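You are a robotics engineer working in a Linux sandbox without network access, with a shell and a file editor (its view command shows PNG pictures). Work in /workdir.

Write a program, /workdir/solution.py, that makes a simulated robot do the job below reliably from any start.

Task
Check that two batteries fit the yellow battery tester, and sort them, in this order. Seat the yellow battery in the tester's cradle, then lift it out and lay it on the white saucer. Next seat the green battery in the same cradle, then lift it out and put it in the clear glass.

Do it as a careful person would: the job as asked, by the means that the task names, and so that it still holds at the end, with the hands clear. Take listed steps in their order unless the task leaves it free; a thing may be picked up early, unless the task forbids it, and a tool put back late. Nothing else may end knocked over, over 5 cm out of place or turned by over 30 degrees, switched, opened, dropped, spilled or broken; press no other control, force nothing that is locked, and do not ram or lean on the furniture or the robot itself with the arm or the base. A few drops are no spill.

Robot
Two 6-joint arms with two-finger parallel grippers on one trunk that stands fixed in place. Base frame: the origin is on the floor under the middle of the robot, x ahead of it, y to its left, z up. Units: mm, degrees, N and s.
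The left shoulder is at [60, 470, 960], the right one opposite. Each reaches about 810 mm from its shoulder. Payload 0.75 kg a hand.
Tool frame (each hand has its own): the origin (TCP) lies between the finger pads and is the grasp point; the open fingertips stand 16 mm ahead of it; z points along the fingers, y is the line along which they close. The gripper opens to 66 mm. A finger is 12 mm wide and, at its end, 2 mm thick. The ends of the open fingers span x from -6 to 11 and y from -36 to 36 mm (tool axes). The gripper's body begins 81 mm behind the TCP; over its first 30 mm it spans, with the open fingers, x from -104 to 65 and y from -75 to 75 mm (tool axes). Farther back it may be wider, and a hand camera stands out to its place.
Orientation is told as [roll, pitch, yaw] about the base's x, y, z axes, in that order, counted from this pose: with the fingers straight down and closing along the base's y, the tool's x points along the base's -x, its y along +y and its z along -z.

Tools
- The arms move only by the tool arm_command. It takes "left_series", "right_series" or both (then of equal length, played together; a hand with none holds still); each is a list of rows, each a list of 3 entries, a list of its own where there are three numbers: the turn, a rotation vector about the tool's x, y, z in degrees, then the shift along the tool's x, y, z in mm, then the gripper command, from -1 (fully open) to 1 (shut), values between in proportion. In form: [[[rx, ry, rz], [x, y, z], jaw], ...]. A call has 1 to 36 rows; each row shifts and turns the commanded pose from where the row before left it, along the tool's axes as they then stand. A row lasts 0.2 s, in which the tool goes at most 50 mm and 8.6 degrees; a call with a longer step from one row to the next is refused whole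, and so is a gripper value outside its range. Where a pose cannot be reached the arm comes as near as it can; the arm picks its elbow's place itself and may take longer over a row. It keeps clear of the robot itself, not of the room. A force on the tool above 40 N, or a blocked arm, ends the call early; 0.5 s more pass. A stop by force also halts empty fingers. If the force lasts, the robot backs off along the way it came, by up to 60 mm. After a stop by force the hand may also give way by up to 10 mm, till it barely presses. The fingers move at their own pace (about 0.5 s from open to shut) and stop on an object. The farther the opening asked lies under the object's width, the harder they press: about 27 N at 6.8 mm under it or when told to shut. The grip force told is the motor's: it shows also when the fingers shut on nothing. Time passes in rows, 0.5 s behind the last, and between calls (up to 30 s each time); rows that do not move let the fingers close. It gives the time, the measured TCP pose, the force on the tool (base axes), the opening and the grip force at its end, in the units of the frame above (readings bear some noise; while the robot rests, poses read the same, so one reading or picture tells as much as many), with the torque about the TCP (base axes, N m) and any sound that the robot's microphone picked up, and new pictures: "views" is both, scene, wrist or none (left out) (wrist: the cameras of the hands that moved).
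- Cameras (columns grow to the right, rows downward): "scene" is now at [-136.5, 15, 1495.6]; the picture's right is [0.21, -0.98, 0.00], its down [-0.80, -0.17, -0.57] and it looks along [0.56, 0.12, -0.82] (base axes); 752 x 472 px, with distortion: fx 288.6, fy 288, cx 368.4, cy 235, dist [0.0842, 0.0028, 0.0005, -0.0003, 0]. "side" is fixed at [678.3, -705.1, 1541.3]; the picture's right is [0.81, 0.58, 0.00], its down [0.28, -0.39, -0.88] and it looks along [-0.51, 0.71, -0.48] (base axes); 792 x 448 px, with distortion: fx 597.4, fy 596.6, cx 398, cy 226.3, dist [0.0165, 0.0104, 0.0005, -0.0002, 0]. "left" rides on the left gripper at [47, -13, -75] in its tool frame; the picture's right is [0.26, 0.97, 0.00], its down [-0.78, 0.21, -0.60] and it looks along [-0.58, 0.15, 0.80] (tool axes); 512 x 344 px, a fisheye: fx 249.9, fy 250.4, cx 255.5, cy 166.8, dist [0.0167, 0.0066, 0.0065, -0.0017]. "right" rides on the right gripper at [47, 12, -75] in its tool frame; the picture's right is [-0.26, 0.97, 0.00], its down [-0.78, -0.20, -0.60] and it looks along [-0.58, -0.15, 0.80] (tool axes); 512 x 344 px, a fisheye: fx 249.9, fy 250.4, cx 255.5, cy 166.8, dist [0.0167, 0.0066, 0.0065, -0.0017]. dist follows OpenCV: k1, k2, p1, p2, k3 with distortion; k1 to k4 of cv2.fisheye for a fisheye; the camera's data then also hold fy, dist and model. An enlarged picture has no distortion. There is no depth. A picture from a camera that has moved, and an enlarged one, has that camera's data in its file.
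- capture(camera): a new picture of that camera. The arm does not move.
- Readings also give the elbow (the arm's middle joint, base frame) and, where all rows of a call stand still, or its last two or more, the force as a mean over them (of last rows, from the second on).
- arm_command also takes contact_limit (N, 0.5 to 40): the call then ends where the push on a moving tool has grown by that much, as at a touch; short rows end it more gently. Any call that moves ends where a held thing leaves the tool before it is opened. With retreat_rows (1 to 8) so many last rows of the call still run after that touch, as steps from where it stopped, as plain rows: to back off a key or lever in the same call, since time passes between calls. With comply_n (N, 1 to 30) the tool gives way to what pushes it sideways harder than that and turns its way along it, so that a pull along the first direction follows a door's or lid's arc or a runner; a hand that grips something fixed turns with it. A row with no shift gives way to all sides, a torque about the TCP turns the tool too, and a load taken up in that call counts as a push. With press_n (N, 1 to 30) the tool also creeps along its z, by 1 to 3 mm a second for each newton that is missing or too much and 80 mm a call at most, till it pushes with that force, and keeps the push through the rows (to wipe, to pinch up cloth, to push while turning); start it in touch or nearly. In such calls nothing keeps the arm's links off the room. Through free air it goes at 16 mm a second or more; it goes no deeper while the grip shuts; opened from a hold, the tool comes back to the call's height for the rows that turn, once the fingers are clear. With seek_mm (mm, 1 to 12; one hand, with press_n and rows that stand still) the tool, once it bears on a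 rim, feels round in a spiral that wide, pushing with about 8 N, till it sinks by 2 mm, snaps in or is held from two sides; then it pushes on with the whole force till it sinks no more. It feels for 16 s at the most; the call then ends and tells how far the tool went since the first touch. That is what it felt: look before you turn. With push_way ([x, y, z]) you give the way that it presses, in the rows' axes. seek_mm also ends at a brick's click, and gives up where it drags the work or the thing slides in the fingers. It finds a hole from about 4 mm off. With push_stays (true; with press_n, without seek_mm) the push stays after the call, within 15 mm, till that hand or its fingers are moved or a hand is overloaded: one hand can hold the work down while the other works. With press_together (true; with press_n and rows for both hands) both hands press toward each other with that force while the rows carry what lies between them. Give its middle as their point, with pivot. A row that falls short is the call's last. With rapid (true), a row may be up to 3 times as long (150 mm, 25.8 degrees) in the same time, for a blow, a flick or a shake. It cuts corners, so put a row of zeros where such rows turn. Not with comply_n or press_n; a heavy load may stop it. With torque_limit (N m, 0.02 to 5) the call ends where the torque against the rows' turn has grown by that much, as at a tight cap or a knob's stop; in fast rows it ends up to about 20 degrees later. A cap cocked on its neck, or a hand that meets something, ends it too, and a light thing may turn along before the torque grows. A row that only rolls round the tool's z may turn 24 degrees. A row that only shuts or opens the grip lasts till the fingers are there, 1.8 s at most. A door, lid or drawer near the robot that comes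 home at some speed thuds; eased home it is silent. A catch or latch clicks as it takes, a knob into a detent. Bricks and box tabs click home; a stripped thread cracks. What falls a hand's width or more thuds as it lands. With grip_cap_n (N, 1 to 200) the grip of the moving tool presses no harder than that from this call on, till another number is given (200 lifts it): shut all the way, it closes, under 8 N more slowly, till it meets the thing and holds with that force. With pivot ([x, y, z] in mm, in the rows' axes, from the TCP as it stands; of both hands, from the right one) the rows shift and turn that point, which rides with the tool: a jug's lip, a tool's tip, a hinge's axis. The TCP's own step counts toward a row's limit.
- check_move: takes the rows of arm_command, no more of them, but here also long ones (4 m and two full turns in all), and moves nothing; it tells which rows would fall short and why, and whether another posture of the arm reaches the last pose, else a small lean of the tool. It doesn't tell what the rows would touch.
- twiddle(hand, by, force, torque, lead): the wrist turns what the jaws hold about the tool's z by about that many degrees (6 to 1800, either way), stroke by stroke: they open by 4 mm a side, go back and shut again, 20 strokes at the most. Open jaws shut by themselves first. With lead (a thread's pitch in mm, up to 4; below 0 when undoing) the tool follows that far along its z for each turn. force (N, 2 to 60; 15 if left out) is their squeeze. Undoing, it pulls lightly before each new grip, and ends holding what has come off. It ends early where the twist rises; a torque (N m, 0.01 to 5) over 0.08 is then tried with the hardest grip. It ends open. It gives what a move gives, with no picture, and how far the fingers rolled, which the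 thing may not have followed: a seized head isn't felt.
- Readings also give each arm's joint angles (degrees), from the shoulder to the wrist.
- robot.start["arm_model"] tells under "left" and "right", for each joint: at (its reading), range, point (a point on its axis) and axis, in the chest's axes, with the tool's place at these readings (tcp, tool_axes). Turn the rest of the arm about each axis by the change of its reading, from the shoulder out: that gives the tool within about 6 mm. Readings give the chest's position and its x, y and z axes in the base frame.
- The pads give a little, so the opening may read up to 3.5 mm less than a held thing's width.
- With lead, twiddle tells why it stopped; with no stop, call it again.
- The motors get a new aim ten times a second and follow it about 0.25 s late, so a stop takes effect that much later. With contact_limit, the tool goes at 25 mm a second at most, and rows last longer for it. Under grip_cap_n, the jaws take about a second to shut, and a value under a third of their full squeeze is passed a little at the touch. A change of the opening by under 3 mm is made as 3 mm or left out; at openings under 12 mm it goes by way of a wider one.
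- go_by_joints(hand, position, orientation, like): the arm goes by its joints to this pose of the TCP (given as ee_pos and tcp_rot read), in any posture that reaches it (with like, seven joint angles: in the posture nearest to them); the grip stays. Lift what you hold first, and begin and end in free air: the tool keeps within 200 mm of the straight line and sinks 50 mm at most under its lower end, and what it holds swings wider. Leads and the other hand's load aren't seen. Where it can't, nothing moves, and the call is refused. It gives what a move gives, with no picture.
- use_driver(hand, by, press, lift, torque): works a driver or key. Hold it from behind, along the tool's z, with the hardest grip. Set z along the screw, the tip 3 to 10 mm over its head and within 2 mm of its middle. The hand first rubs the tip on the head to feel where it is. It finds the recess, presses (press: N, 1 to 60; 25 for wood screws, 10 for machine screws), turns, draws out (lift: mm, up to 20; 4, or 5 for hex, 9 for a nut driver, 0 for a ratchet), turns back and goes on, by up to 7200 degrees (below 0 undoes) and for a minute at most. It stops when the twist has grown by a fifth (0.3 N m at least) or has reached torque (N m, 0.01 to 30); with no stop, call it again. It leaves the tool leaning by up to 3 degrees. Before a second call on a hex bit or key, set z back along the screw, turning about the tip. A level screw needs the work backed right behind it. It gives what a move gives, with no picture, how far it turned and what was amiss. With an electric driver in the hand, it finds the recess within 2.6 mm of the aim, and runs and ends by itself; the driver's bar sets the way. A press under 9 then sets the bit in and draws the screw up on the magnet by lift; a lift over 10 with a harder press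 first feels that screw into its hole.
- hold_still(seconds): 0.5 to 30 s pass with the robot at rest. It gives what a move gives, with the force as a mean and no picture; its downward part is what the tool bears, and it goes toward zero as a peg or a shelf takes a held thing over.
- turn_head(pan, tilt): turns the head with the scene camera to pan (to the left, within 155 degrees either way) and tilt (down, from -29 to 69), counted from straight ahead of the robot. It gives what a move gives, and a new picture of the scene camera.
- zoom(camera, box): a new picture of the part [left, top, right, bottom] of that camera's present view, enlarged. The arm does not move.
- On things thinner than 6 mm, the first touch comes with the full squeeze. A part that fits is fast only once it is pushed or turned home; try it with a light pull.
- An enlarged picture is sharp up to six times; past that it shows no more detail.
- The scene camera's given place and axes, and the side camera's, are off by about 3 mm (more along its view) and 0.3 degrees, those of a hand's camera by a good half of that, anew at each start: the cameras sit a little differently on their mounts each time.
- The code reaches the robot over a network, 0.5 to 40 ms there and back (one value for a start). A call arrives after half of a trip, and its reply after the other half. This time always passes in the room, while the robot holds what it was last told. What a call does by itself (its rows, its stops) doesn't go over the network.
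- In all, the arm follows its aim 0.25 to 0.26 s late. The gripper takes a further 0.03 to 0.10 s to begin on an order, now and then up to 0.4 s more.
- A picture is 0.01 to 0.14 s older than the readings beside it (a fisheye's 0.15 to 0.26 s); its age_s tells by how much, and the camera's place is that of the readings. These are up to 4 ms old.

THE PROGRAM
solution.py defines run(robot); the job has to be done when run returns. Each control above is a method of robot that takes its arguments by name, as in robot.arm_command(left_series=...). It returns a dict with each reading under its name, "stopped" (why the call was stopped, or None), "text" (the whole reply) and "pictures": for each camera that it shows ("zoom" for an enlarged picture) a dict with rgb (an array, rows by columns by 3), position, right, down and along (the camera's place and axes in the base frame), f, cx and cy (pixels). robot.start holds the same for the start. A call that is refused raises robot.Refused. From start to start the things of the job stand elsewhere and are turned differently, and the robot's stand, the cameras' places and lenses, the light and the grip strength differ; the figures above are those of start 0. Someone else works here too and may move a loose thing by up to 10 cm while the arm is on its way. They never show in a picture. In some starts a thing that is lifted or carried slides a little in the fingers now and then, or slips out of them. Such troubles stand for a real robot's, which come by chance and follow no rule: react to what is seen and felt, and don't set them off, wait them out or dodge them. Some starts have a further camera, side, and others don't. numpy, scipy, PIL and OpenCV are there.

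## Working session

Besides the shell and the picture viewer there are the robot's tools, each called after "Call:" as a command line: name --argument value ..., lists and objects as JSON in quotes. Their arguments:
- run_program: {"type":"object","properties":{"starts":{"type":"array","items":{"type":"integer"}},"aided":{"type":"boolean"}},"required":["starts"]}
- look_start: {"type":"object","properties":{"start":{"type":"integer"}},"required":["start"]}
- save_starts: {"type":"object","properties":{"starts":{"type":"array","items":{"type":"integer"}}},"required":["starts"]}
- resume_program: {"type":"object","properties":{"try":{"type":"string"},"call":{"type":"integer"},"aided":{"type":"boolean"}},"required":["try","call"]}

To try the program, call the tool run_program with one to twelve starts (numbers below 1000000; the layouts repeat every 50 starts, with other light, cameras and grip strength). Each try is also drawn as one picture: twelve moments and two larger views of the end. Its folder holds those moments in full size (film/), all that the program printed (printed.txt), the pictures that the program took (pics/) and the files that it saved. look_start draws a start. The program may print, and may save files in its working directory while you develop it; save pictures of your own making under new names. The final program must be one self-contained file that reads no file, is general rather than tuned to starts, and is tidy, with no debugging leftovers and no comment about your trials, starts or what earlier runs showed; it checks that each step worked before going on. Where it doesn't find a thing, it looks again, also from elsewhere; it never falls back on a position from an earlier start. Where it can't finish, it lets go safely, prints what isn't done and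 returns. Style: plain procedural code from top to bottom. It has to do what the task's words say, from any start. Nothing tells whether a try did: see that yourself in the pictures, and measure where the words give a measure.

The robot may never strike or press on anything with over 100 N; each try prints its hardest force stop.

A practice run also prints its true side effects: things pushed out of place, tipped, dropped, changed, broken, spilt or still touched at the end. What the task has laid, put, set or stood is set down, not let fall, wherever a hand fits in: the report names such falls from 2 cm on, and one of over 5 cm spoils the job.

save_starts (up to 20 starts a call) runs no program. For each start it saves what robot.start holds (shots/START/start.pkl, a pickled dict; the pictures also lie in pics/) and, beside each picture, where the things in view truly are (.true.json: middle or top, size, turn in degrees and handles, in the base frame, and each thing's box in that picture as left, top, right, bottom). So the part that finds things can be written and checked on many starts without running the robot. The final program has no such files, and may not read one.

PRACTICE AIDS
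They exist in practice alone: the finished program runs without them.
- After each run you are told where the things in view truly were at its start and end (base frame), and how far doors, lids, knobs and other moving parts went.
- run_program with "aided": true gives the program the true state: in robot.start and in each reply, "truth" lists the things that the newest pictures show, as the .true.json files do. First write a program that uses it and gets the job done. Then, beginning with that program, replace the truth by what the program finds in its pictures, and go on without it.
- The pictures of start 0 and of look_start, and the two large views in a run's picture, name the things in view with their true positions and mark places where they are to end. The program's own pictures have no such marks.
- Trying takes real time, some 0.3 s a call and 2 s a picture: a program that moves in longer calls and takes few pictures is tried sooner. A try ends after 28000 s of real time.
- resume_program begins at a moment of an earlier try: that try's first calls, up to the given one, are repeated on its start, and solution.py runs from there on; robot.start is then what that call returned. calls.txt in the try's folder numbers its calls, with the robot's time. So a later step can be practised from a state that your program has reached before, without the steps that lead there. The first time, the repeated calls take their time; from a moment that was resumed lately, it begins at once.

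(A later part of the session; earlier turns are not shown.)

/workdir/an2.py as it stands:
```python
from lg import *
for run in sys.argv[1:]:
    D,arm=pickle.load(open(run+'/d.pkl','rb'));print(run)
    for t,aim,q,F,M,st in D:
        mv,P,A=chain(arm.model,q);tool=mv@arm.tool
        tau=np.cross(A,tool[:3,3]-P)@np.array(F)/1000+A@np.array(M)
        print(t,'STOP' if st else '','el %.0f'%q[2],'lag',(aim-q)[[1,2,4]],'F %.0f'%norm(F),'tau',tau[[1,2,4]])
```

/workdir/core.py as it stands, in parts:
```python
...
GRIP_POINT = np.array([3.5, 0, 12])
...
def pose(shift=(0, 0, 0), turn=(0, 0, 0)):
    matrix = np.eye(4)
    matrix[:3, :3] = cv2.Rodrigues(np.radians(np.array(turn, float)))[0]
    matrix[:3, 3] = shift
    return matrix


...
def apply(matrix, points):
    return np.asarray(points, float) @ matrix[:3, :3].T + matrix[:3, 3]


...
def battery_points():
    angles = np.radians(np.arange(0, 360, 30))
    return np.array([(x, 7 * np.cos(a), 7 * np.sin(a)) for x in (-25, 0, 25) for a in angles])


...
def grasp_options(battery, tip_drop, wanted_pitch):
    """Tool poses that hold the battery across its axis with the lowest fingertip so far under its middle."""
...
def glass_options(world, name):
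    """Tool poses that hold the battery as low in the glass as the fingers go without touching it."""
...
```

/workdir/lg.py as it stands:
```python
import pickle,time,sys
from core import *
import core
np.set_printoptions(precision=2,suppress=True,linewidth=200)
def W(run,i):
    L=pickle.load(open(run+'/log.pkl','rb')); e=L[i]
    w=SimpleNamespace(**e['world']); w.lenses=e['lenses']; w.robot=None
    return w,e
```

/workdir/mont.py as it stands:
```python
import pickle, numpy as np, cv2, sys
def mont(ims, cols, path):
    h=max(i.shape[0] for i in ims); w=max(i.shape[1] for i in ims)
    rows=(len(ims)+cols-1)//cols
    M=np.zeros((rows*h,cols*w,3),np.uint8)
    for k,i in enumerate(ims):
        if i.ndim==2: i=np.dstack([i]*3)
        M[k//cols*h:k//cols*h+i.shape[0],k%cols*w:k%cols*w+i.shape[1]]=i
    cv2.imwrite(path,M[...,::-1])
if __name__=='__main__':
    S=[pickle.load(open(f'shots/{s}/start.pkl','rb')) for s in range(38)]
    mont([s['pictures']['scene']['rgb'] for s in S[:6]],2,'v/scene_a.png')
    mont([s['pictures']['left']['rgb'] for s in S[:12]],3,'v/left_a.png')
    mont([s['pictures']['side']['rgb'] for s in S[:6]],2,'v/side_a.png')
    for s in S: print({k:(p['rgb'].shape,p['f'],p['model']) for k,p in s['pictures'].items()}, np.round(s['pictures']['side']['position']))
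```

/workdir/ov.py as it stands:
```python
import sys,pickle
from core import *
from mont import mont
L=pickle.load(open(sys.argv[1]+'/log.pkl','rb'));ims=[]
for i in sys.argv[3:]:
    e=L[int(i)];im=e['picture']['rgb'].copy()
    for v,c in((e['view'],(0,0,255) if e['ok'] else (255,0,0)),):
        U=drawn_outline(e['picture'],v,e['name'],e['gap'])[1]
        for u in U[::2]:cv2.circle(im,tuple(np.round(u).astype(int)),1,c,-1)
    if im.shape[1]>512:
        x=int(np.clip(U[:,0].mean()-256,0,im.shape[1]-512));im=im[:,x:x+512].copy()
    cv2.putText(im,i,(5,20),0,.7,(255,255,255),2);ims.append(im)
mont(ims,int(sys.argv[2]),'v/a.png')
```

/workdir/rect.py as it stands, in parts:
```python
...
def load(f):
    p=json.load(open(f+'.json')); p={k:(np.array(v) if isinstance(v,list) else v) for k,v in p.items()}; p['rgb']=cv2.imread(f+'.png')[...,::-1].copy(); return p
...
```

Call:
run_program --starts '[0,1,2,3]'

```text
start 0: the program ran to its end; ended at 35 s after 16 calls; force stops 1, the hardest at 40 N; side effects: none; picture: runs/009_start0/film.png
truly, at the start (base frame, mm): rechargeable battery middle [232.0, -56.0, 887.0], turned -42.0 degrees; battery tester cradle top [352.0, 150.0, 898.0], turned 0.0 degrees; saucer middle [412.0, -39.0, 889.0], turned 69.0 degrees; rechargeable battery middle [272.0, 142.0, 887.0], turned -64.0 degrees; water glass middle [331.0, 260.0, 926.0], turned -58.0 degrees; battery test button middle [392.0, 150.0, 900.0], slid to -0.0 (shut 0.0, open 2.0); battery tester middle [390.0, 150.0, 893.0], turned -90.0 degrees; encoder enter key middle [404.0, 443.0, 917.0], slid to -0.0 (shut 0.0, open 2.0); encoder nine key middle [427.0, 443.0, 917.0], slid to -0.0 (shut 0.0, open 2.0); encoder six key middle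 [450.0, 443.0, 917.0], slid to -0.0 (shut 0.0, open 2.0); encoder zero key middle [404.0, 468.0, 917.0], slid to -0.0 (shut 0.0, open 2.0); returned key card middle [278.0, 460.0, 880.0], turned -98.0 degrees; encoder eight key middle [427.0, 468.0, 917.0], slid to -0.0 (shut 0.0, open 2.0); encoder three key middle [473.0, 443.0, 917.0], slid to -0.0 (shut 0.0, open 2.0); encoder five key middle [450.0, 468.0, 917.0], slid to -0.0 (shut 0.0, open 2.0); encoder clear key middle [404.0, 493.0, 917.0], slid to -0.0 (shut 0.0, open 2.0)
truly, at the end (base frame, mm): rechargeable battery middle [232.0, -56.0, 887.0], turned -42.0 degrees; battery tester cradle top [352.0, 150.0, 898.0], turned 0.0 degrees; saucer middle [412.0, -39.0, 889.0], turned 69.0 degrees; rechargeable battery middle [272.0, 142.0, 887.0], turned -64.0 degrees; water glass middle [331.0, 260.0, 926.0], turned -58.0 degrees; battery test button middle [392.0, 150.0, 900.0], slid to -0.0 (shut 0.0, open 2.0); battery tester middle [390.0, 150.0, 893.0], turned -90.0 degrees; rubber stamp middle [578.0, 30.0, 914.0], turned -90.0 degrees; stationery drawer middle [358.0, 20.0, 701.0], slid to 0.0 (shut 0.0, open 296.0); ink pad middle [568.0, -100.0, 885.0], turned -90.0 degrees; encoder enter key middle [404.0, 443.0, 917.0], slid to -0.0 (shut 0.0, open 2.0); encoder nine key middle [427.0, 443.0, 917.0], slid to -0.0 (shut 0.0, open 2.0); returned key card middle [278.0, 460.0, 880.0], turned -98.0 degrees; encoder six key middle [450.0, 443.0, 917.0], slid to -0.0 (shut 0.0, open 2.0); battery charger switch middle [631.0, 300.0, 935.0], turned to -8.0 degrees (shut -8.0, open 8.0); encoder zero key middle [404.0, 468.0, 917.0], slid to -0.0 (shut 0.0, open 2.0)
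truly, parts that move: battery test button slides from 0 (shut) to 2 (open) mm: -0 at the start, -0 to -0 on the way, -0 at the end; encoder enter key slides from 0 (shut) to 2 (open) mm: -0 at the start, -0 to -0 on the way, -0 at the end; encoder nine key slides from 0 (shut) to 2 (open) mm: -0 at the start, -0 to -0 on the way, -0 at the end; encoder six key slides from 0 (shut) to 2 (open) mm: -0 at the start, -0 to -0 on the way, -0 at the end; encoder zero key slides from 0 (shut) to 2 (open) mm: -0 at the start, -0 to -0 on the way, -0 at the end; encoder eight key slides from 0 (shut) to 2 (open) mm: -0 at the start, -0 to -0 on the way, -0 at the end; encoder three key slides from 0 (shut) to 2 (open) mm: -0 at the start, -0 to -0 on the way, -0 at the end; encoder five key slides from 0 (shut) to 2 (open) mm: -0 at the start, -0 to -0 on the way, -0 at the end

start 1: the program ran to its end; ended at 36 s after 16 calls; force stops 0; side effects: none; picture: runs/009_start1/film.png
truly, at the start (base frame, mm): rechargeable battery middle [262.0, 15.0, 887.0], turned -124.0 degrees; battery tester cradle top [352.0, 200.0, 898.0], turned 0.0 degrees; saucer middle [423.0, 34.0, 889.0], turned 87.0 degrees; rechargeable battery middle [369.0, 308.0, 887.0], turned 111.0 degrees; water glass middle [257.0, 322.0, 926.0], turned 12.0 degrees; battery test button middle [392.0, 200.0, 900.0], slid to -0.0 (shut 0.0, open 2.0); encoder enter key middle [404.0, 493.0, 917.0], slid to -0.0 (shut 0.0, open 2.0); battery tester middle [390.0, 200.0, 893.0], turned -90.0 degrees; encoder nine key middle [427.0, 493.0, 917.0], slid to -0.0 (shut 0.0, open 2.0); returned key card middle [278.0, 510.0, 880.0], turned -98.0 degrees; encoder zero key middle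 [404.0, 518.0, 917.0], slid to -0.0 (shut 0.0, open 2.0); encoder six key middle [450.0, 493.0, 917.0], slid to -0.0 (shut 0.0, open 2.0); encoder eight key middle [427.0, 518.0, 917.0], slid to -0.0 (shut 0.0, open 2.0); encoder clear key middle [404.0, 543.0, 917.0], slid to -0.0 (shut 0.0, open 2.0); encoder five key middle [450.0, 518.0, 917.0], slid to -0.0 (shut 0.0, open 2.0); encoder three key middle [473.0, 493.0, 917.0], slid to -0.0 (shut 0.0, open 2.0)
truly, at the end (base frame, mm): rechargeable battery middle [262.0, 15.0, 887.0], turned -124.0 degrees; battery tester cradle top [352.0, 200.0, 898.0], turned 0.0 degrees; saucer middle [423.0, 34.0, 889.0], turned 87.0 degrees; rechargeable battery middle [369.0, 308.0, 887.0], turned 111.0 degrees; water glass middle [257.0, 322.0, 926.0], turned 12.0 degrees; battery test button middle [392.0, 200.0, 900.0], slid to -0.0 (shut 0.0, open 2.0); battery tester middle [390.0, 200.0, 893.0], turned -90.0 degrees; rubber stamp middle [578.0, 80.0, 914.0], turned -90.0 degrees; stationery drawer middle [358.0, 70.0, 701.0], slid to 0.0 (shut 0.0, open 296.0); ink pad middle [568.0, -50.0, 885.0], turned -90.0 degrees; encoder enter key middle [404.0, 493.0, 917.0], slid to -0.0 (shut 0.0, open 2.0)
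truly, parts that move: battery test button slides from 0 (shut) to 2 (open) mm: -0 at the start, -0 to -0 on the way, -0 at the end; encoder enter key slides from 0 (shut) to 2 (open) mm: -0 at the start, -0 to -0 on the way, -0 at the end; encoder nine key slides from 0 (shut) to 2 (open) mm: -0 at the start, -0 to -0 on the way, -0 at the end; encoder zero key slides from 0 (shut) to 2 (open) mm: -0 at the start, -0 to -0 on the way, -0 at the end; encoder six key slides from 0 (shut) to 2 (open) mm: -0 at the start, -0 to -0 on the way, -0 at the end; encoder eight key slides from 0 (shut) to 2 (open) mm: -0 at the start, -0 to -0 on the way, -0 at the end; encoder clear key slides from 0 (shut) to 2 (open) mm: -0 at the start, -0 to -0 on the way, -0 at the end; encoder five key slides from 0 (shut) to 2 (open) mm: -0 at the start, -0 to -0 on the way, -0 at the end

start 2: the program ran to its end; ended at 35 s after 16 calls; force stops 0; side effects: none; picture: runs/009_start2/film.png
truly, at the start (base frame, mm): rechargeable battery middle [243.0, 9.0, 887.0], turned -54.0 degrees; battery tester cradle top [352.0, 150.0, 898.0], turned 0.0 degrees; saucer middle [319.0, -141.0, 889.0], turned 174.0 degrees; rechargeable battery middle [241.0, 183.0, 887.0], turned -92.0 degrees; water glass middle [406.0, 290.0, 926.0], turned -38.0 degrees; encoder enter key middle [404.0, 443.0, 917.0], slid to -0.0 (shut 0.0, open 2.0); battery test button middle [392.0, 150.0, 900.0], slid to -0.0 (shut 0.0, open 2.0); encoder nine key middle [427.0, 443.0, 917.0], slid to -0.0 (shut 0.0, open 2.0); battery tester middle [390.0, 150.0, 893.0], turned -90.0 degrees; encoder zero key middle [404.0, 468.0, 917.0], slid to -0.0 (shut 0.0, open 2.0); encoder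 six key middle [450.0, 443.0, 917.0], slid to -0.0 (shut 0.0, open 2.0); returned key card middle [278.0, 460.0, 880.0], turned -98.0 degrees; encoder eight key middle [427.0, 468.0, 917.0], slid to -0.0 (shut 0.0, open 2.0); encoder clear key middle [404.0, 493.0, 917.0], slid to -0.0 (shut 0.0, open 2.0); encoder three key middle [473.0, 443.0, 917.0], slid to -0.0 (shut 0.0, open 2.0); encoder five key middle [450.0, 468.0, 917.0], slid to -0.0 (shut 0.0, open 2.0)
truly, at the end (base frame, mm): rechargeable battery middle [243.0, 9.0, 887.0], turned -54.0 degrees; battery tester cradle top [352.0, 150.0, 898.0], turned 0.0 degrees; saucer middle [319.0, -141.0, 889.0], turned 174.0 degrees; rechargeable battery middle [241.0, 183.0, 887.0], turned -92.0 degrees; water glass middle [406.0, 290.0, 926.0], turned -38.0 degrees; battery test button middle [392.0, 150.0, 900.0], slid to -0.0 (shut 0.0, open 2.0); battery tester middle [390.0, 150.0, 893.0], turned -90.0 degrees; rubber stamp middle [578.0, 30.0, 914.0], turned -90.0 degrees; stationery drawer middle [358.0, 20.0, 701.0], slid to 0.0 (shut 0.0, open 296.0); ink pad middle [568.0, -100.0, 885.0], turned -90.0 degrees; encoder enter key middle [404.0, 443.0, 917.0], slid to -0.0 (shut 0.0, open 2.0); encoder nine key middle [427.0, 443.0, 917.0], slid to -0.0 (shut 0.0, open 2.0); returned key card middle [278.0, 460.0, 880.0], turned -98.0 degrees; encoder six key middle [450.0, 443.0, 917.0], slid to -0.0 (shut 0.0, open 2.0); battery charger switch middle [631.0, 300.0, 935.0], turned to -8.0 degrees (shut -8.0, open 8.0); encoder zero key middle [404.0, 468.0, 917.0], slid to -0.0 (shut 0.0, open 2.0)
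truly, parts that move: encoder enter key slides from 0 (shut) to 2 (open) mm: -0 at the start, -0 to -0 on the way, -0 at the end; battery test button slides from 0 (shut) to 2 (open) mm: -0 at the start, -0 to -0 on the way, -0 at the end; encoder nine key slides from 0 (shut) to 2 (open) mm: -0 at the start, -0 to -0 on the way, -0 at the end; encoder zero key slides from 0 (shut) to 2 (open) mm: -0 at the start, -0 to -0 on the way, -0 at the end; encoder six key slides from 0 (shut) to 2 (open) mm: -0 at the start, -0 to -0 on the way, -0 at the end; encoder eight key slides from 0 (shut) to 2 (open) mm: -0 at the start, -0 to -0 on the way, -0 at the end; encoder clear key slides from 0 (shut) to 2 (open) mm: -0 at the start, -0 to -0 on the way, -0 at the end; encoder three key slides from 0 (shut) to 2 (open) mm: -0 at the start, -0 to -0 on the way, -0 at the end

start 3: the program ran to its end; ended at 35 s after 16 calls; force stops 0; side effects: none; picture: runs/009_start3/film.png
truly, at the start (base frame, mm): rechargeable battery middle [259.0, 34.0, 887.0], turned -150.0 degrees; battery tester cradle top [352.0, 150.0, 898.0], turned 0.0 degrees; saucer middle [410.0, -90.0, 889.0], turned 178.0 degrees; rechargeable battery middle [252.0, 135.0, 887.0], turned -179.0 degrees; water glass middle [332.0, 335.0, 926.0], turned 92.0 degrees; battery test button middle [392.0, 150.0, 900.0], slid to -0.0 (shut 0.0, open 2.0); battery tester middle [390.0, 150.0, 893.0], turned -90.0 degrees; encoder enter key middle [404.0, 443.0, 917.0], slid to -0.0 (shut 0.0, open 2.0); encoder nine key middle [427.0, 443.0, 917.0], slid to -0.0 (shut 0.0, open 2.0); encoder zero key middle [404.0, 468.0, 917.0], slid to -0.0 (shut 0.0, open 2.0); encoder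 six key middle [450.0, 443.0, 917.0], slid to -0.0 (shut 0.0, open 2.0); encoder eight key middle [427.0, 468.0, 917.0], slid to -0.0 (shut 0.0, open 2.0); encoder three key middle [473.0, 443.0, 917.0], slid to -0.0 (shut 0.0, open 2.0); returned key card middle [278.0, 460.0, 880.0], turned -98.0 degrees; encoder five key middle [450.0, 468.0, 917.0], slid to -0.0 (shut 0.0, open 2.0); encoder clear key middle [404.0, 493.0, 917.0], slid to -0.0 (shut 0.0, open 2.0)
truly, at the end (base frame, mm): rechargeable battery middle [259.0, 34.0, 887.0], turned -150.0 degrees; battery tester cradle top [352.0, 150.0, 898.0], turned 0.0 degrees; saucer middle [410.0, -90.0, 889.0], turned 178.0 degrees; rechargeable battery middle [252.0, 135.0, 887.0], turned -179.0 degrees; water glass middle [332.0, 335.0, 926.0], turned 92.0 degrees; battery test button middle [392.0, 150.0, 900.0], slid to -0.0 (shut 0.0, open 2.0); battery tester middle [390.0, 150.0, 893.0], turned -90.0 degrees; rubber stamp middle [578.0, 30.0, 914.0], turned -90.0 degrees; stationery drawer middle [358.0, 20.0, 701.0], slid to 0.0 (shut 0.0, open 296.0); ink pad middle [568.0, -100.0, 885.0], turned -90.0 degrees; encoder enter key middle [404.0, 443.0, 917.0], slid to -0.0 (shut 0.0, open 2.0); encoder nine key middle [427.0, 443.0, 917.0], slid to -0.0 (shut 0.0, open 2.0); returned key card middle [278.0, 460.0, 880.0], turned -98.0 degrees; encoder six key middle [450.0, 443.0, 917.0], slid to -0.0 (shut 0.0, open 2.0); battery charger switch middle [631.0, 300.0, 935.0], turned to -8.0 degrees (shut -8.0, open 8.0); encoder zero key middle [404.0, 468.0, 917.0], slid to -0.0 (shut 0.0, open 2.0)
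truly, parts that move: battery test button slides from 0 (shut) to 2 (open) mm: -0 at the start, -0 to -0 on the way, -0 at the end; encoder enter key slides from 0 (shut) to 2 (open) mm: -0 at the start, -0 to -0 on the way, -0 at the end; encoder nine key slides from 0 (shut) to 2 (open) mm: -0 at the start, -0 to -0 on the way, -0 at the end; encoder zero key slides from 0 (shut) to 2 (open) mm: -0 at the start, -0 to -0 on the way, -0 at the end; encoder six key slides from 0 (shut) to 2 (open) mm: -0 at the start, -0 to -0 on the way, -0 at the end; encoder eight key slides from 0 (shut) to 2 (open) mm: -0 at the start, -0 to -0 on the way, -0 at the end; encoder three key slides from 0 (shut) to 2 (open) mm: -0 at the start, -0 to -0 on the way, -0 at the end; encoder five key slides from 0 (shut) to 2 (open) mm: -0 at the start, -0 to -0 on the way, -0 at the end
```

```bash
cd /workdir && python an2.py runs/009* runs/01[012]*
```

```text
runs/009_start0
go  el 101 lag [-1.18  0.35 -0.18] F 13 tau [ 0.27 -3.46 -2.48]
r450  el 91 lag [ 0.57 -0.62  0.06] F 18 tau [2.09 6.01 3.08]
r500  el 78 lag [ 0.58 -0.7   0.12] F 21 tau [2.22 6.56 3.84]
r540  el 64 lag [ 0.49 -0.24 -0.36] F 27 tau [3.27 7.77 4.97]
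r570  el 51 lag [ 0.08  0.22 -0.5 ] F 31 tau [3.97 8.17 5.84]
r590  el 41 lag [ 0.18 -0.09 -0.28] F 35 tau [4.36 8.18 6.62]
r605  el 27 lag [ 0.05  0.25 -0.5 ] F 36 tau [4.15 7.06 6.87]
r615  el 22 lag [ 0.16  0.   -0.36] F 24 tau [1.71 3.78 4.42]
r622  el 22 lag [-0.19  0.   -0.21] F 12 tau [-3.05 -2.83 -1.91]
r615  el 22 lag [-1.37 -0.01 -0.12] F 4 tau [ 1.44  0.32 -0.66]
r605  el 25 lag [-3.25  2.3  -1.45] F 39 tau [-3.23 -6.67 -7.24]
r590 STOP el 32 lag [0. 0. 0.] F 27 tau [3.36 5.74 5.11]
r570  el 52 lag [-1.96 -0.13  0.2 ] F 34 tau [-2.61 -7.98 -6.33]
r540  el 64 lag [-2.03  0.26  0.06] F 28 tau [-1.41 -6.92 -5.09]
r500  el 78 lag [-1.54 -0.2   0.24] F 24 tau [-0.92 -6.49 -4.35]
r450  el 91 lag [-1.52 -0.01  0.34] F 21 tau [-0.73 -6.17 -3.76]
runs/009_start1
go  el 102 lag [ 0.47 -0.08  0.11] F 7 tau [-2.43 -2.55 -0.34]
r450  el 91 lag [ 0.45 -0.72  0.17] F 17 tau [1.54 5.66 3.12]
r500  el 78 lag [ 0.27 -0.78  0.31] F 20 tau [2.2  6.29 3.71]
r540  el 65 lag [ 0.24 -0.5   0.06] F 24 tau [2.18 6.47 4.4 ]
r570  el 52 lag [ 0.28 -0.7   0.13] F 29 tau [3.3  7.35 5.35]
r590  el 40 lag [-0.25  0.12 -0.17] F 33 tau [3.79 7.6  6.34]
r605  el 27 lag [-0.24  0.29 -0.35] F 33 tau [4.16 6.67 6.32]
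r615  el 22 lag [-0.06 -0.02 -0.23] F 23 tau [1.71 3.68 4.3 ]
r622  el 22 lag [-0.5  0.  -0.1] F 13 tau [-2.2  -2.54 -2.14]
r615  el 22 lag [-1.86  0.   -0.04] F 13 tau [ 0.52 -1.37 -2.52]
r605  el 27 lag [-2.7   0.51 -0.21] F 38 tau [-2.77 -6.57 -7.19]
r590  el 39 lag [-3.01  1.56 -0.85] F 39 tau [-3.43 -8.17 -7.34]
r570  el 51 lag [-2.33  0.36 -0.23] F 32 tau [-2.32 -7.47 -6.03]
r540  el 64 lag [-1.91 -0.04 -0.04] F 28 tau [-1.51 -6.96 -5.13]
r500  el 77 lag [-1.99  0.34 -0.25] F 23 tau [-0.96 -6.2  -4.17]
r450  el 90 lag [-1.79  0.21 -0.02] F 20 tau [-0.62 -5.81 -3.61]
runs/009_start2
go  el 102 lag [ 0.53  0.25 -0.19] F 7 tau [-2.25 -2.26 -0.24]
r450  el 91 lag [ 0.42 -0.59  0.27] F 17 tau [1.7  5.65 3.05]
r500  el 78 lag [ 0.34 -0.55  0.2 ] F 18 tau [1.68 5.41 3.24]
r540  el 65 lag [ 0.38 -0.56  0.08] F 24 tau [2.45 6.6  4.36]
r570  el 52 lag [ 0.48 -0.91  0.32] F 27 tau [2.58 6.74 5.14]
r590  el 40 lag [-0.06 -0.01 -0.14] F 32 tau [3.6  7.19 6.  ]
r605  el 27 lag [-0.38  0.7  -0.52] F 32 tau [4.39 6.52 6.05]
r615  el 22 lag [ 0.04  0.   -0.35] F 21 tau [2.31 3.89 4.2 ]
r622  el 22 lag [-0.02 -0.01 -0.08] F 10 tau [-2.84 -2.42 -1.46]
r615  el 22 lag [-0.45 -0.    0.05] F 2 tau [-0.02  0.15  0.21]
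r605  el 26 lag [-2.85  1.32 -0.87] F 37 tau [-2.81 -6.29 -6.92]
r590  el 40 lag [-2.43  0.47 -0.24] F 36 tau [-3.18 -7.65 -6.79]
r570  el 51 lag [-2.14  0.15 -0.11] F 31 tau [-1.73 -6.99 -5.88]
r540  el 64 lag [-2.14  0.45 -0.31] F 27 tau [-0.62 -6.17 -4.89]
r500  el 77 lag [-1.94  0.3  -0.17] F 22 tau [-0.59 -5.72 -3.99]
r450  el 90 lag [-1.59  0.16 -0.07] F 19 tau [-0.12 -5.27 -3.53]
runs/009_start3
go  el 101 lag [-1.19  0.41 -0.22] F 15 tau [-0.29 -4.44 -2.59]
r450  el 92 lag [ 0.71 -1.02  0.41] F 17 tau [1.8  5.59 2.97]
r500  el 78 lag [ 0.6  -0.69  0.09] F 18 tau [1.97 5.71 3.35]
r540  el 64 lag [ 0.28 -0.32  0.05] F 23 tau [2.91 6.64 4.2 ]
r570  el 52 lag [ 0.63 -0.9   0.17] F 26 tau [3.15 6.84 4.92]
r590  el 40 lag [ 0.04 -0.06 -0.07] F 30 tau [3.82 7.1  5.76]
r605  el 27 lag [ 0.1  -0.25  0.05] F 32 tau [3.94 6.35 6.02]
r615  el 22 lag [ 0.16 -0.   -0.26] F 5 tau [-2.21 -0.82  0.53]
r622  el 22 lag [ 0.22  0.   -0.22] F 11 tau [-0.29  1.24  2.15]
r615  el 22 lag [-0.02 -0.   -0.18] F 24 tau [2.54 4.16 4.38]
r605  el 25 lag [-3.07  1.97 -1.1 ] F 34 tau [-2.51 -5.76 -6.47]
r590  el 39 lag [-2.53  0.93 -0.5 ] F 35 tau [-2.35 -6.93 -6.49]
r570  el 51 lag [-2.03  0.38 -0.25] F 23 tau [-0.56 -4.71 -4.33]
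r540  el 63 lag [-2.08  0.86 -0.67] F 25 tau [-1.23 -6.09 -4.54]
r500  el 77 lag [-1.71  0.22 -0.11] F 21 tau [-0.75 -5.69 -3.86]
r450  el 91 lag [-1.28 -0.01 -0.02] F 18 tau [-0.43 -5.06 -3.18]Traceback (most recent call last):
  File "/workdir/an2.py", line 3, in <module>
    D,arm=pickle.load(open(run+'/d.pkl','rb'));print(run)
                      ~~~~^^^^^^^^^^^^^^^^^^^
FileNotFoundError: [Errno 2] No such file or directory: 'runs/01[012]*/d.pkl'
```

```bash
cd /workdir && cat > tr.py <<'EOF'
import json,glob,numpy as np
def truth(s):
    out={}
    for f in glob.glob(f'shots/{s}/**/*.true.json',recursive=True):
        T=json.load(open(f))
        T=T if isinstance(T,list) else T.get('things',T)
        for t in T:
            p=tuple(t.get('middle') or t.get('top'))
            out[(t['name'],p)]=t
    return out
if __name__=='__main__':
  for s in range(38):
    T=truth(s);r=f'{s:2d}'
    for n in ('battery tester cradle','saucer','water glass','rechargeable battery'):
        for (k,p),t in sorted(T.items(),key=lambda x:x[0][1][1]):
            if k==n:r+=f' |{p[0]:4.0f}{p[1]:5.0f} d{np.hypot(p[0]-60,p[1]-470):3.0f}'
    print(r)
EOF
sed -n 1,10p summ.py; python tr.py
```

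```text
import pickle, json, glob, os, numpy as np
for s in sorted(int(x) for x in os.listdir('shots')):
    st=pickle.load(open(f'shots/{s}/start.pkl','rb'))
    th={}
    for f in glob.glob(f'shots/{s}/pics/*.true.json'):
        for t in json.load(open(f))['things']:
            th[(t['name'],tuple(t.get('centre',t.get('top'))))]=t
    print('==',s, list(st['pictures']), st['left_ee_pos'], st['left_tcp_rot'], st['right_ee_pos'], st['right_tcp_rot'], st.get('head pan, tilt'), st['chest position'], np.round(st['pictures']['scene']['position']))
    oth=set()
    for k,t in sorted(th.items()):Traceback (most recent call last):
  File "/workdir/tr.py", line 13, in <module>
    T=truth(s);r=f'{s:2d}'
  File "/workdir/tr.py", line 8, in truth
    p=tuple(t.get('middle') or t.get('top'))
TypeError: 'NoneType' object is not iterable
```

```bash
cd /workdir && sed -i "s/t.get('middle')/t.get('centre')/" tr.py && python tr.py
```

```text
 0 | 352  150 d433 | 412  -39 d619 | 331  260 d343 | 232  -56 d553 | 272  142 d391
 1 | 352  200 d398 | 423   34 d567 | 257  322 d246 | 262   15 d498 | 369  308 d349
 2 | 352  150 d433 | 319 -141 d664 | 406  290 d390 | 243    9 d496 | 241  183 d339
 3 | 352  150 d433 | 410  -90 d660 | 332  335 d304 | 259   34 d479 | 252  135 d386
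 4 | 352  200 d398 | 295  -62 d582 | 319  375 d276 | 236  226 d301 | 293  266 d310
 5 | 352  200 d398 | 404  -67 d638 | 385  349 d347 | 420   82 d529 | 254  341 d233
 6 | 402  150 d468 | 406 -123 d687 | 491  314 d458 | 349   71 d493 | 321  349 d288
 7 | 352  150 d433 | 371 -110 d658 | 278  344 d252 | 226  105 d401 | 424  251 d425
 8 | 352  200 d398 | 409   15 d573 | 366  314 d343 | 233  211 d311 | 294  224 d340
 9 | 352  100 d471 | 435 -126 d704 | 439  233 d447 | 227   25 d475 | 250  169 d356
10 | 352  200 d398 | 403  -84 d652 | 254  352 d227 | 244  238 d296 | 375  319 d349
11 | 402  100 d504 | 464  -95 d695 | 406  229 d422 | 350   60 d502 | 298  161 d390
12 | 352  200 d398 | 332  -31 d570 | 397  367 d352 | 238   91 d419 | 291  203 d353
13 | 352  150 d433 | 365  -52 d605 | 383  303 d364 | 247   66 d445 | 309  331 d285
14 | 352  200 d398 | 271  -62 d572 | 386  408 d332 | 397  114 d490 | 384  316 d359
15 | 352  150 d433 | 309 -115 d636 | 427  293 d407 | 296  119 d423 | 313  266 d325
16 | 402  100 d504 | 445  -49 d646 | 362  288 d353 | 289  -59 d576 | 287  122 d415
17 | 352  200 d398 | 422  -83 d661 | 422  319 d392 | 333   81 d475 | 235  370 d202
18 | 402  150 d468 | 439  -77 d665 | 444  317 d413 | 304  193 d369 | 270  270 d290
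19 | 402  200 d436 | 427  -55 d641 | 480  384 d429 | 289  102 d433 | 300  270 d312
20 | 352  200 d398 | 400  -78 d645 | 385  352 d346 | 302  124 d422 | 270  335 d250
21 | 402  100 d504 | 361 -182 d718 | 446  248 d445 | 362   -8 d565 | 317  165 d399
22 | 352  150 d433 | 277 -146 d653 | 344  275 d345 | 298   43 d489 | 282  365 d246
23 | 352  150 d433 | 292 -132 d645 | 446  339 d408 | 250   43 d467 | 329  377 d285
24 | 352  200 d398 | 370  -80 d631 | 441  351 d399 | 271  158 d377 | 260  369 d224
25 | 352  150 d433 | 428   -1 d598 | 439  260 d433 | 293   32 d496 | 319  256 d336
26 | 402  150 d468 | 459    6 d612 | 352  339 d320 | 297   55 d478 | 434  321 d403
27 | 402  100 d504 | 396 -195 d745 | 483  256 d474 | 281   74 d453 | 293  198 d358
28 | 352  200 d398 | 358  -73 d619 | 358  353 d320 | 281  141 d396 | 254  302 d257
29 | 402  200 d436 | 386  -84 d643 | 393  311 d369 | 321  131 d428 | 313  293 d309
30 | 402  150 d468 | 489  -44 d670 | 418  306 d394 | 313  -41 d570 | 325  237 d353
31 | 352  100 d471 | 358 -166 d702 | 408  257 d408 | 266   40 d477 | 285  309 d277
32 | 352  150 d433 | 370 -107 d655 | 408  340 d371 | 223   96 d408 | 227  268 d262
33 | 352  100 d471 | 343 -174 d703 | 309  218 d354 | 416   -3 d592 | 239   73 d435
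34 | 402  100 d504 | 326 -133 d659 | 425  275 d414 | 383   14 d559 | 314  110 d441
35 | 352  150 d433 | 290 -118 d631 | 297  334 d273 | 229   81 d424 | 327  249 d347
36 | 352  150 d433 | 400 -110 d672 | 399  327 d368 | 307   15 d518 | 306  247 d332
37 | 402  150 d468 | 462 -122 d716 | 453  252 d449 | 324  179 d393 | 345  253 d358
```

```bash
cd /workdir && python ov.py runs/007_start0 3 17 20 21 25 33 27
```

```text
(no output)
```

View /workdir/v/a.png

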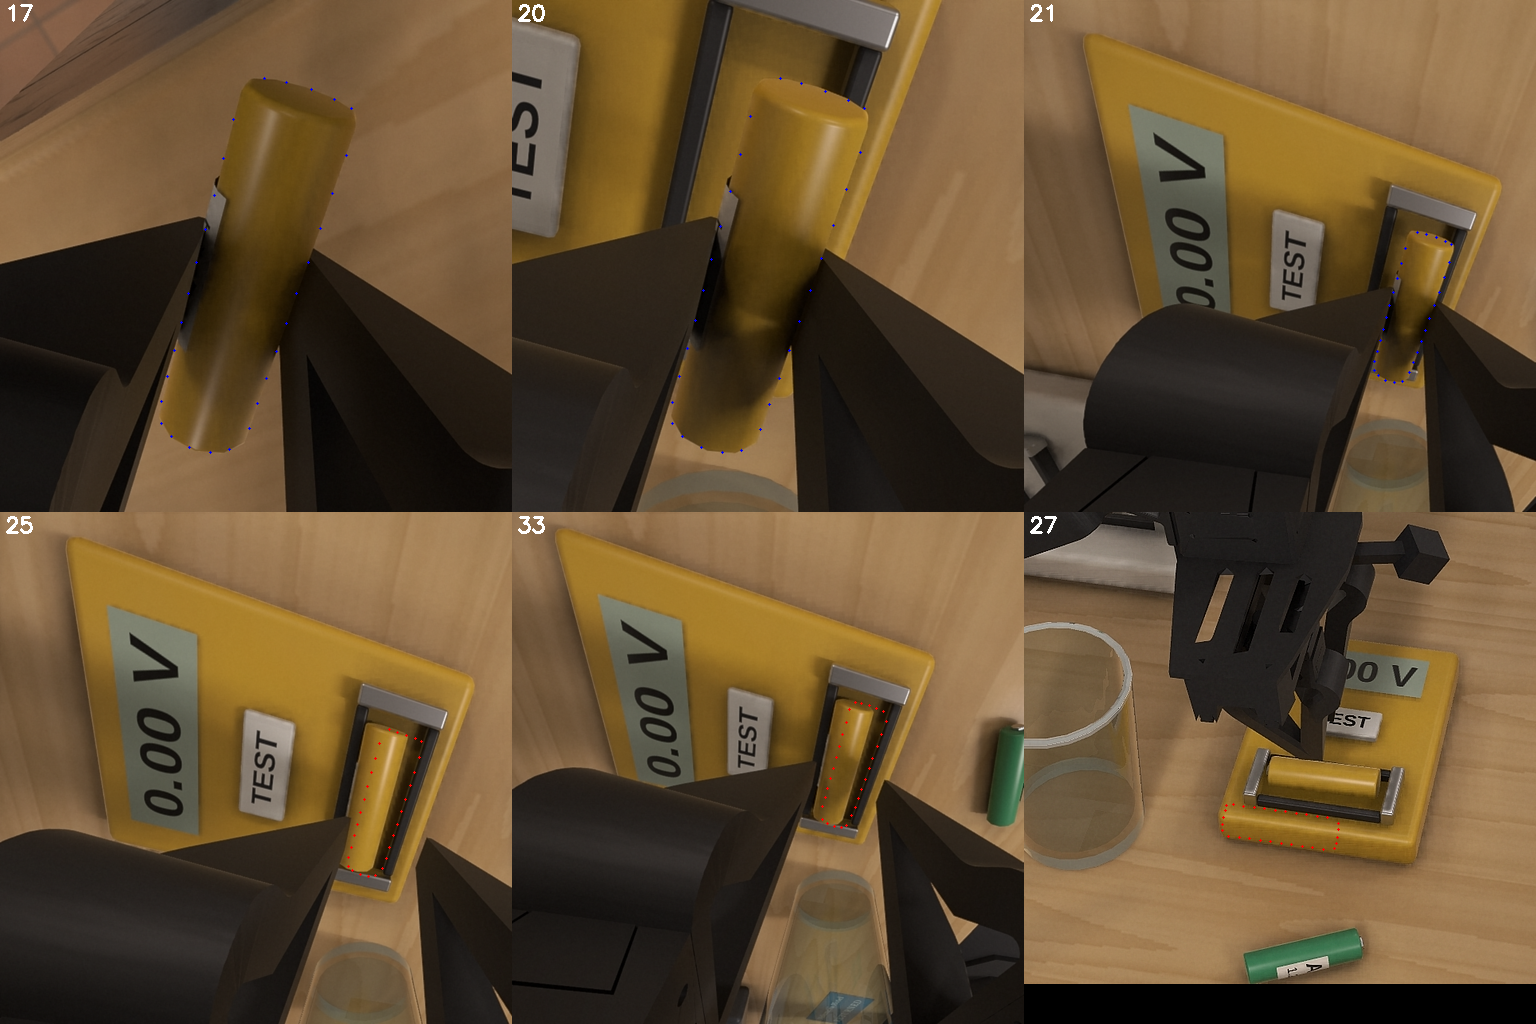

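```bash
cd /workdir && cat > t3.py <<'EOF'
from lg import *
w,e=W('runs/007_start0',30)
n='green battery'
B=w.frames['tester']@pose((0,0,7),(0,0,90))
for pitch in (0,10,20,30,40):
  for off in (0,12,16):
    o=grasp_options(B,2,0)
    T=[t for c,t in o if abs(c-0.6*pitch)<1e-6 and abs(t[2,1])<.01][-1]
    s=np.sign((T[:3,2]@B[:3,0]) or 1)
    T=pose(-s*off*B[:3,0])@T
    w.frames[n]=inv(T)@B
    t=time.time();c,G=glass_options(w,n)[0]
    G=inv(w.frames['glass'])@G;b=G@w.frames[n]
    print(pitch,off,w.frames[n][:3,3],'low %.0f mid %.0f'%(apply(b,battery_points())[:,2].min()-12,b[2,3]-19),'tilt %.0f'%np.degrees(np.arcsin(b[2,0])),'lean %.0f'%np.degrees(np.arcsin(G[0,2])),'tip',apply(G,GRIP_POINT),'%.1fs'%(time.time()-t))
o=grasp_options(B,2,35);T=min(o,key=lambda x:x[0])[1];print((inv(T)@B)[:3,3])
EOF
python t3.py
```

```text
0 0 [ 3.65 -0.   14.  ] low 47 mid 60 tilt -35 lean 35 tip [ 3.    0.   81.17] 0.0s
0 12 [-8.35  0.   14.  ] low 55 mid 68 tilt -35 lean 35 tip [12.   -0.   82.13] 0.0s
0 16 [-12.35   0.    14.  ] low 55 mid 68 tilt -35 lean 35 tip [ 9.   -0.   79.69] 0.0s
10 0 [ 3.85 -0.   14.88] low 43 mid 59 tilt -45 lean 35 tip [ 5.   -0.   80.08] 0.0s
10 12 [15.67 -0.   16.96] low 31 mid 47 tilt -45 lean 35 tip [12.   -0.   76.69] 0.0s
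10 16 [19.61 -0.   17.65] low 27 mid 43 tilt -45 lean 35 tip [15.   -0.   75.48] 0.0s
20 0 [ 3.76 -0.   15.71] low 39 mid 57 tilt -55 lean 35 tip [ 7.   -0.   79.01] 0.0s
20 12 [15.03 -0.   19.81] low 27 mid 44 tilt -55 lean 35 tip [13.   -0.   76.11] 0.0s
20 16 [18.79 -0.   21.18] low 23 mid 40 tilt -55 lean 35 tip [15.   -0.   75.48] 0.0s
30 0 [ 3.41  0.   16.41] low 37 mid 55 tilt -65 lean 35 tip [10.   -0.   77.71] 0.0s
30 12 [13.81  0.   22.41] low 24 mid 43 tilt -65 lean 35 tip [14.   -0.   75.97] 0.0s
30 16 [17.27  0.   24.41] low 20 mid 38 tilt -65 lean 35 tip [15.   -0.   75.48] 0.0s
40 0 [ 2.89 -0.   16.91] low 34 mid 53 tilt -75 lean 35 tip [13.   -0.   76.11] 0.0s
40 12 [12.08 -0.   24.62] low 22 mid 41 tilt -75 lean 35 tip [15.   -0.   75.48] 0.0s
40 16 [15.15 -0.   27.19] low 18 mid 37 tilt -75 lean 35 tip [15.   -0.   75.48] 0.0s
[-5.7   0.   23.57]
```

```bash
cd /workdir && sed -i 's/glass_options(w,n)\[0\]/min(glass_options(w,n),key=lambda x:x[0])/' t3.py && python t3.py
```

```text
0 0 [ 3.65 -0.   14.  ] low 42 mid 44 tilt -5 lean 5 tip [-0.   -0.   64.96] 0.0s
0 12 [-8.35  0.   14.  ] low 39 mid 43 tilt 10 lean -10 tip [-11.    -0.    65.97] 0.0s
0 16 [-12.35   0.    14.  ] low 36 mid 42 tilt 15 lean -15 tip [-14.    -0.    67.25] 0.0s
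10 0 [ 3.85 -0.   14.88] low 37 mid 43 tilt -15 lean 5 tip [ 1.   -0.   64.64] 0.0s
10 12 [15.67 -0.   16.96] low 28 mid 40 tilt -30 lean 20 tip [11.   -0.   67.46] 0.0s
10 16 [19.61 -0.   17.65] low 25 mid 37 tilt -30 lean 20 tip [13.   -0.   66.71] 0.0s
20 0 [ 3.76 -0.   15.71] low 31 mid 41 tilt -25 lean 5 tip [ 1.   -0.   63.88] 0.0s
20 12 [15.03 -0.   19.81] low 23 mid 36 tilt -35 lean 15 tip [ 9.  -0.  65.3] 0.0s
20 16 [18.79 -0.   21.18] low 19 mid 34 tilt -40 lean 20 tip [12.   -0.   66.65] 0.0s
30 0 [ 3.41  0.   16.41] low 27 mid 40 tilt -35 lean 5 tip [ 1.   -0.   63.88] 0.0s
30 12 [13.81  0.   22.41] low 18 mid 34 tilt -45 lean 15 tip [ 9.  -0.  65.3] 0.0s
30 16 [17.27  0.   24.41] low 15 mid 31 tilt -45 lean 15 tip [ 9.  -0.  65.3] 0.0s
40 0 [ 2.89 -0.   16.91] low 24 mid 40 tilt -45 lean 5 tip [ 1.   -0.   63.88] 0.0s
40 12 [12.08 -0.   24.62] low 15 mid 31 tilt -50 lean 10 tip [ 5.   -0.   64.13] 0.0s
40 16 [15.15 -0.   27.19] low 11 mid 29 tilt -55 lean 15 tip [ 9.  -0.  65.3] 0.0s
[-5.7   0.   23.57]
```

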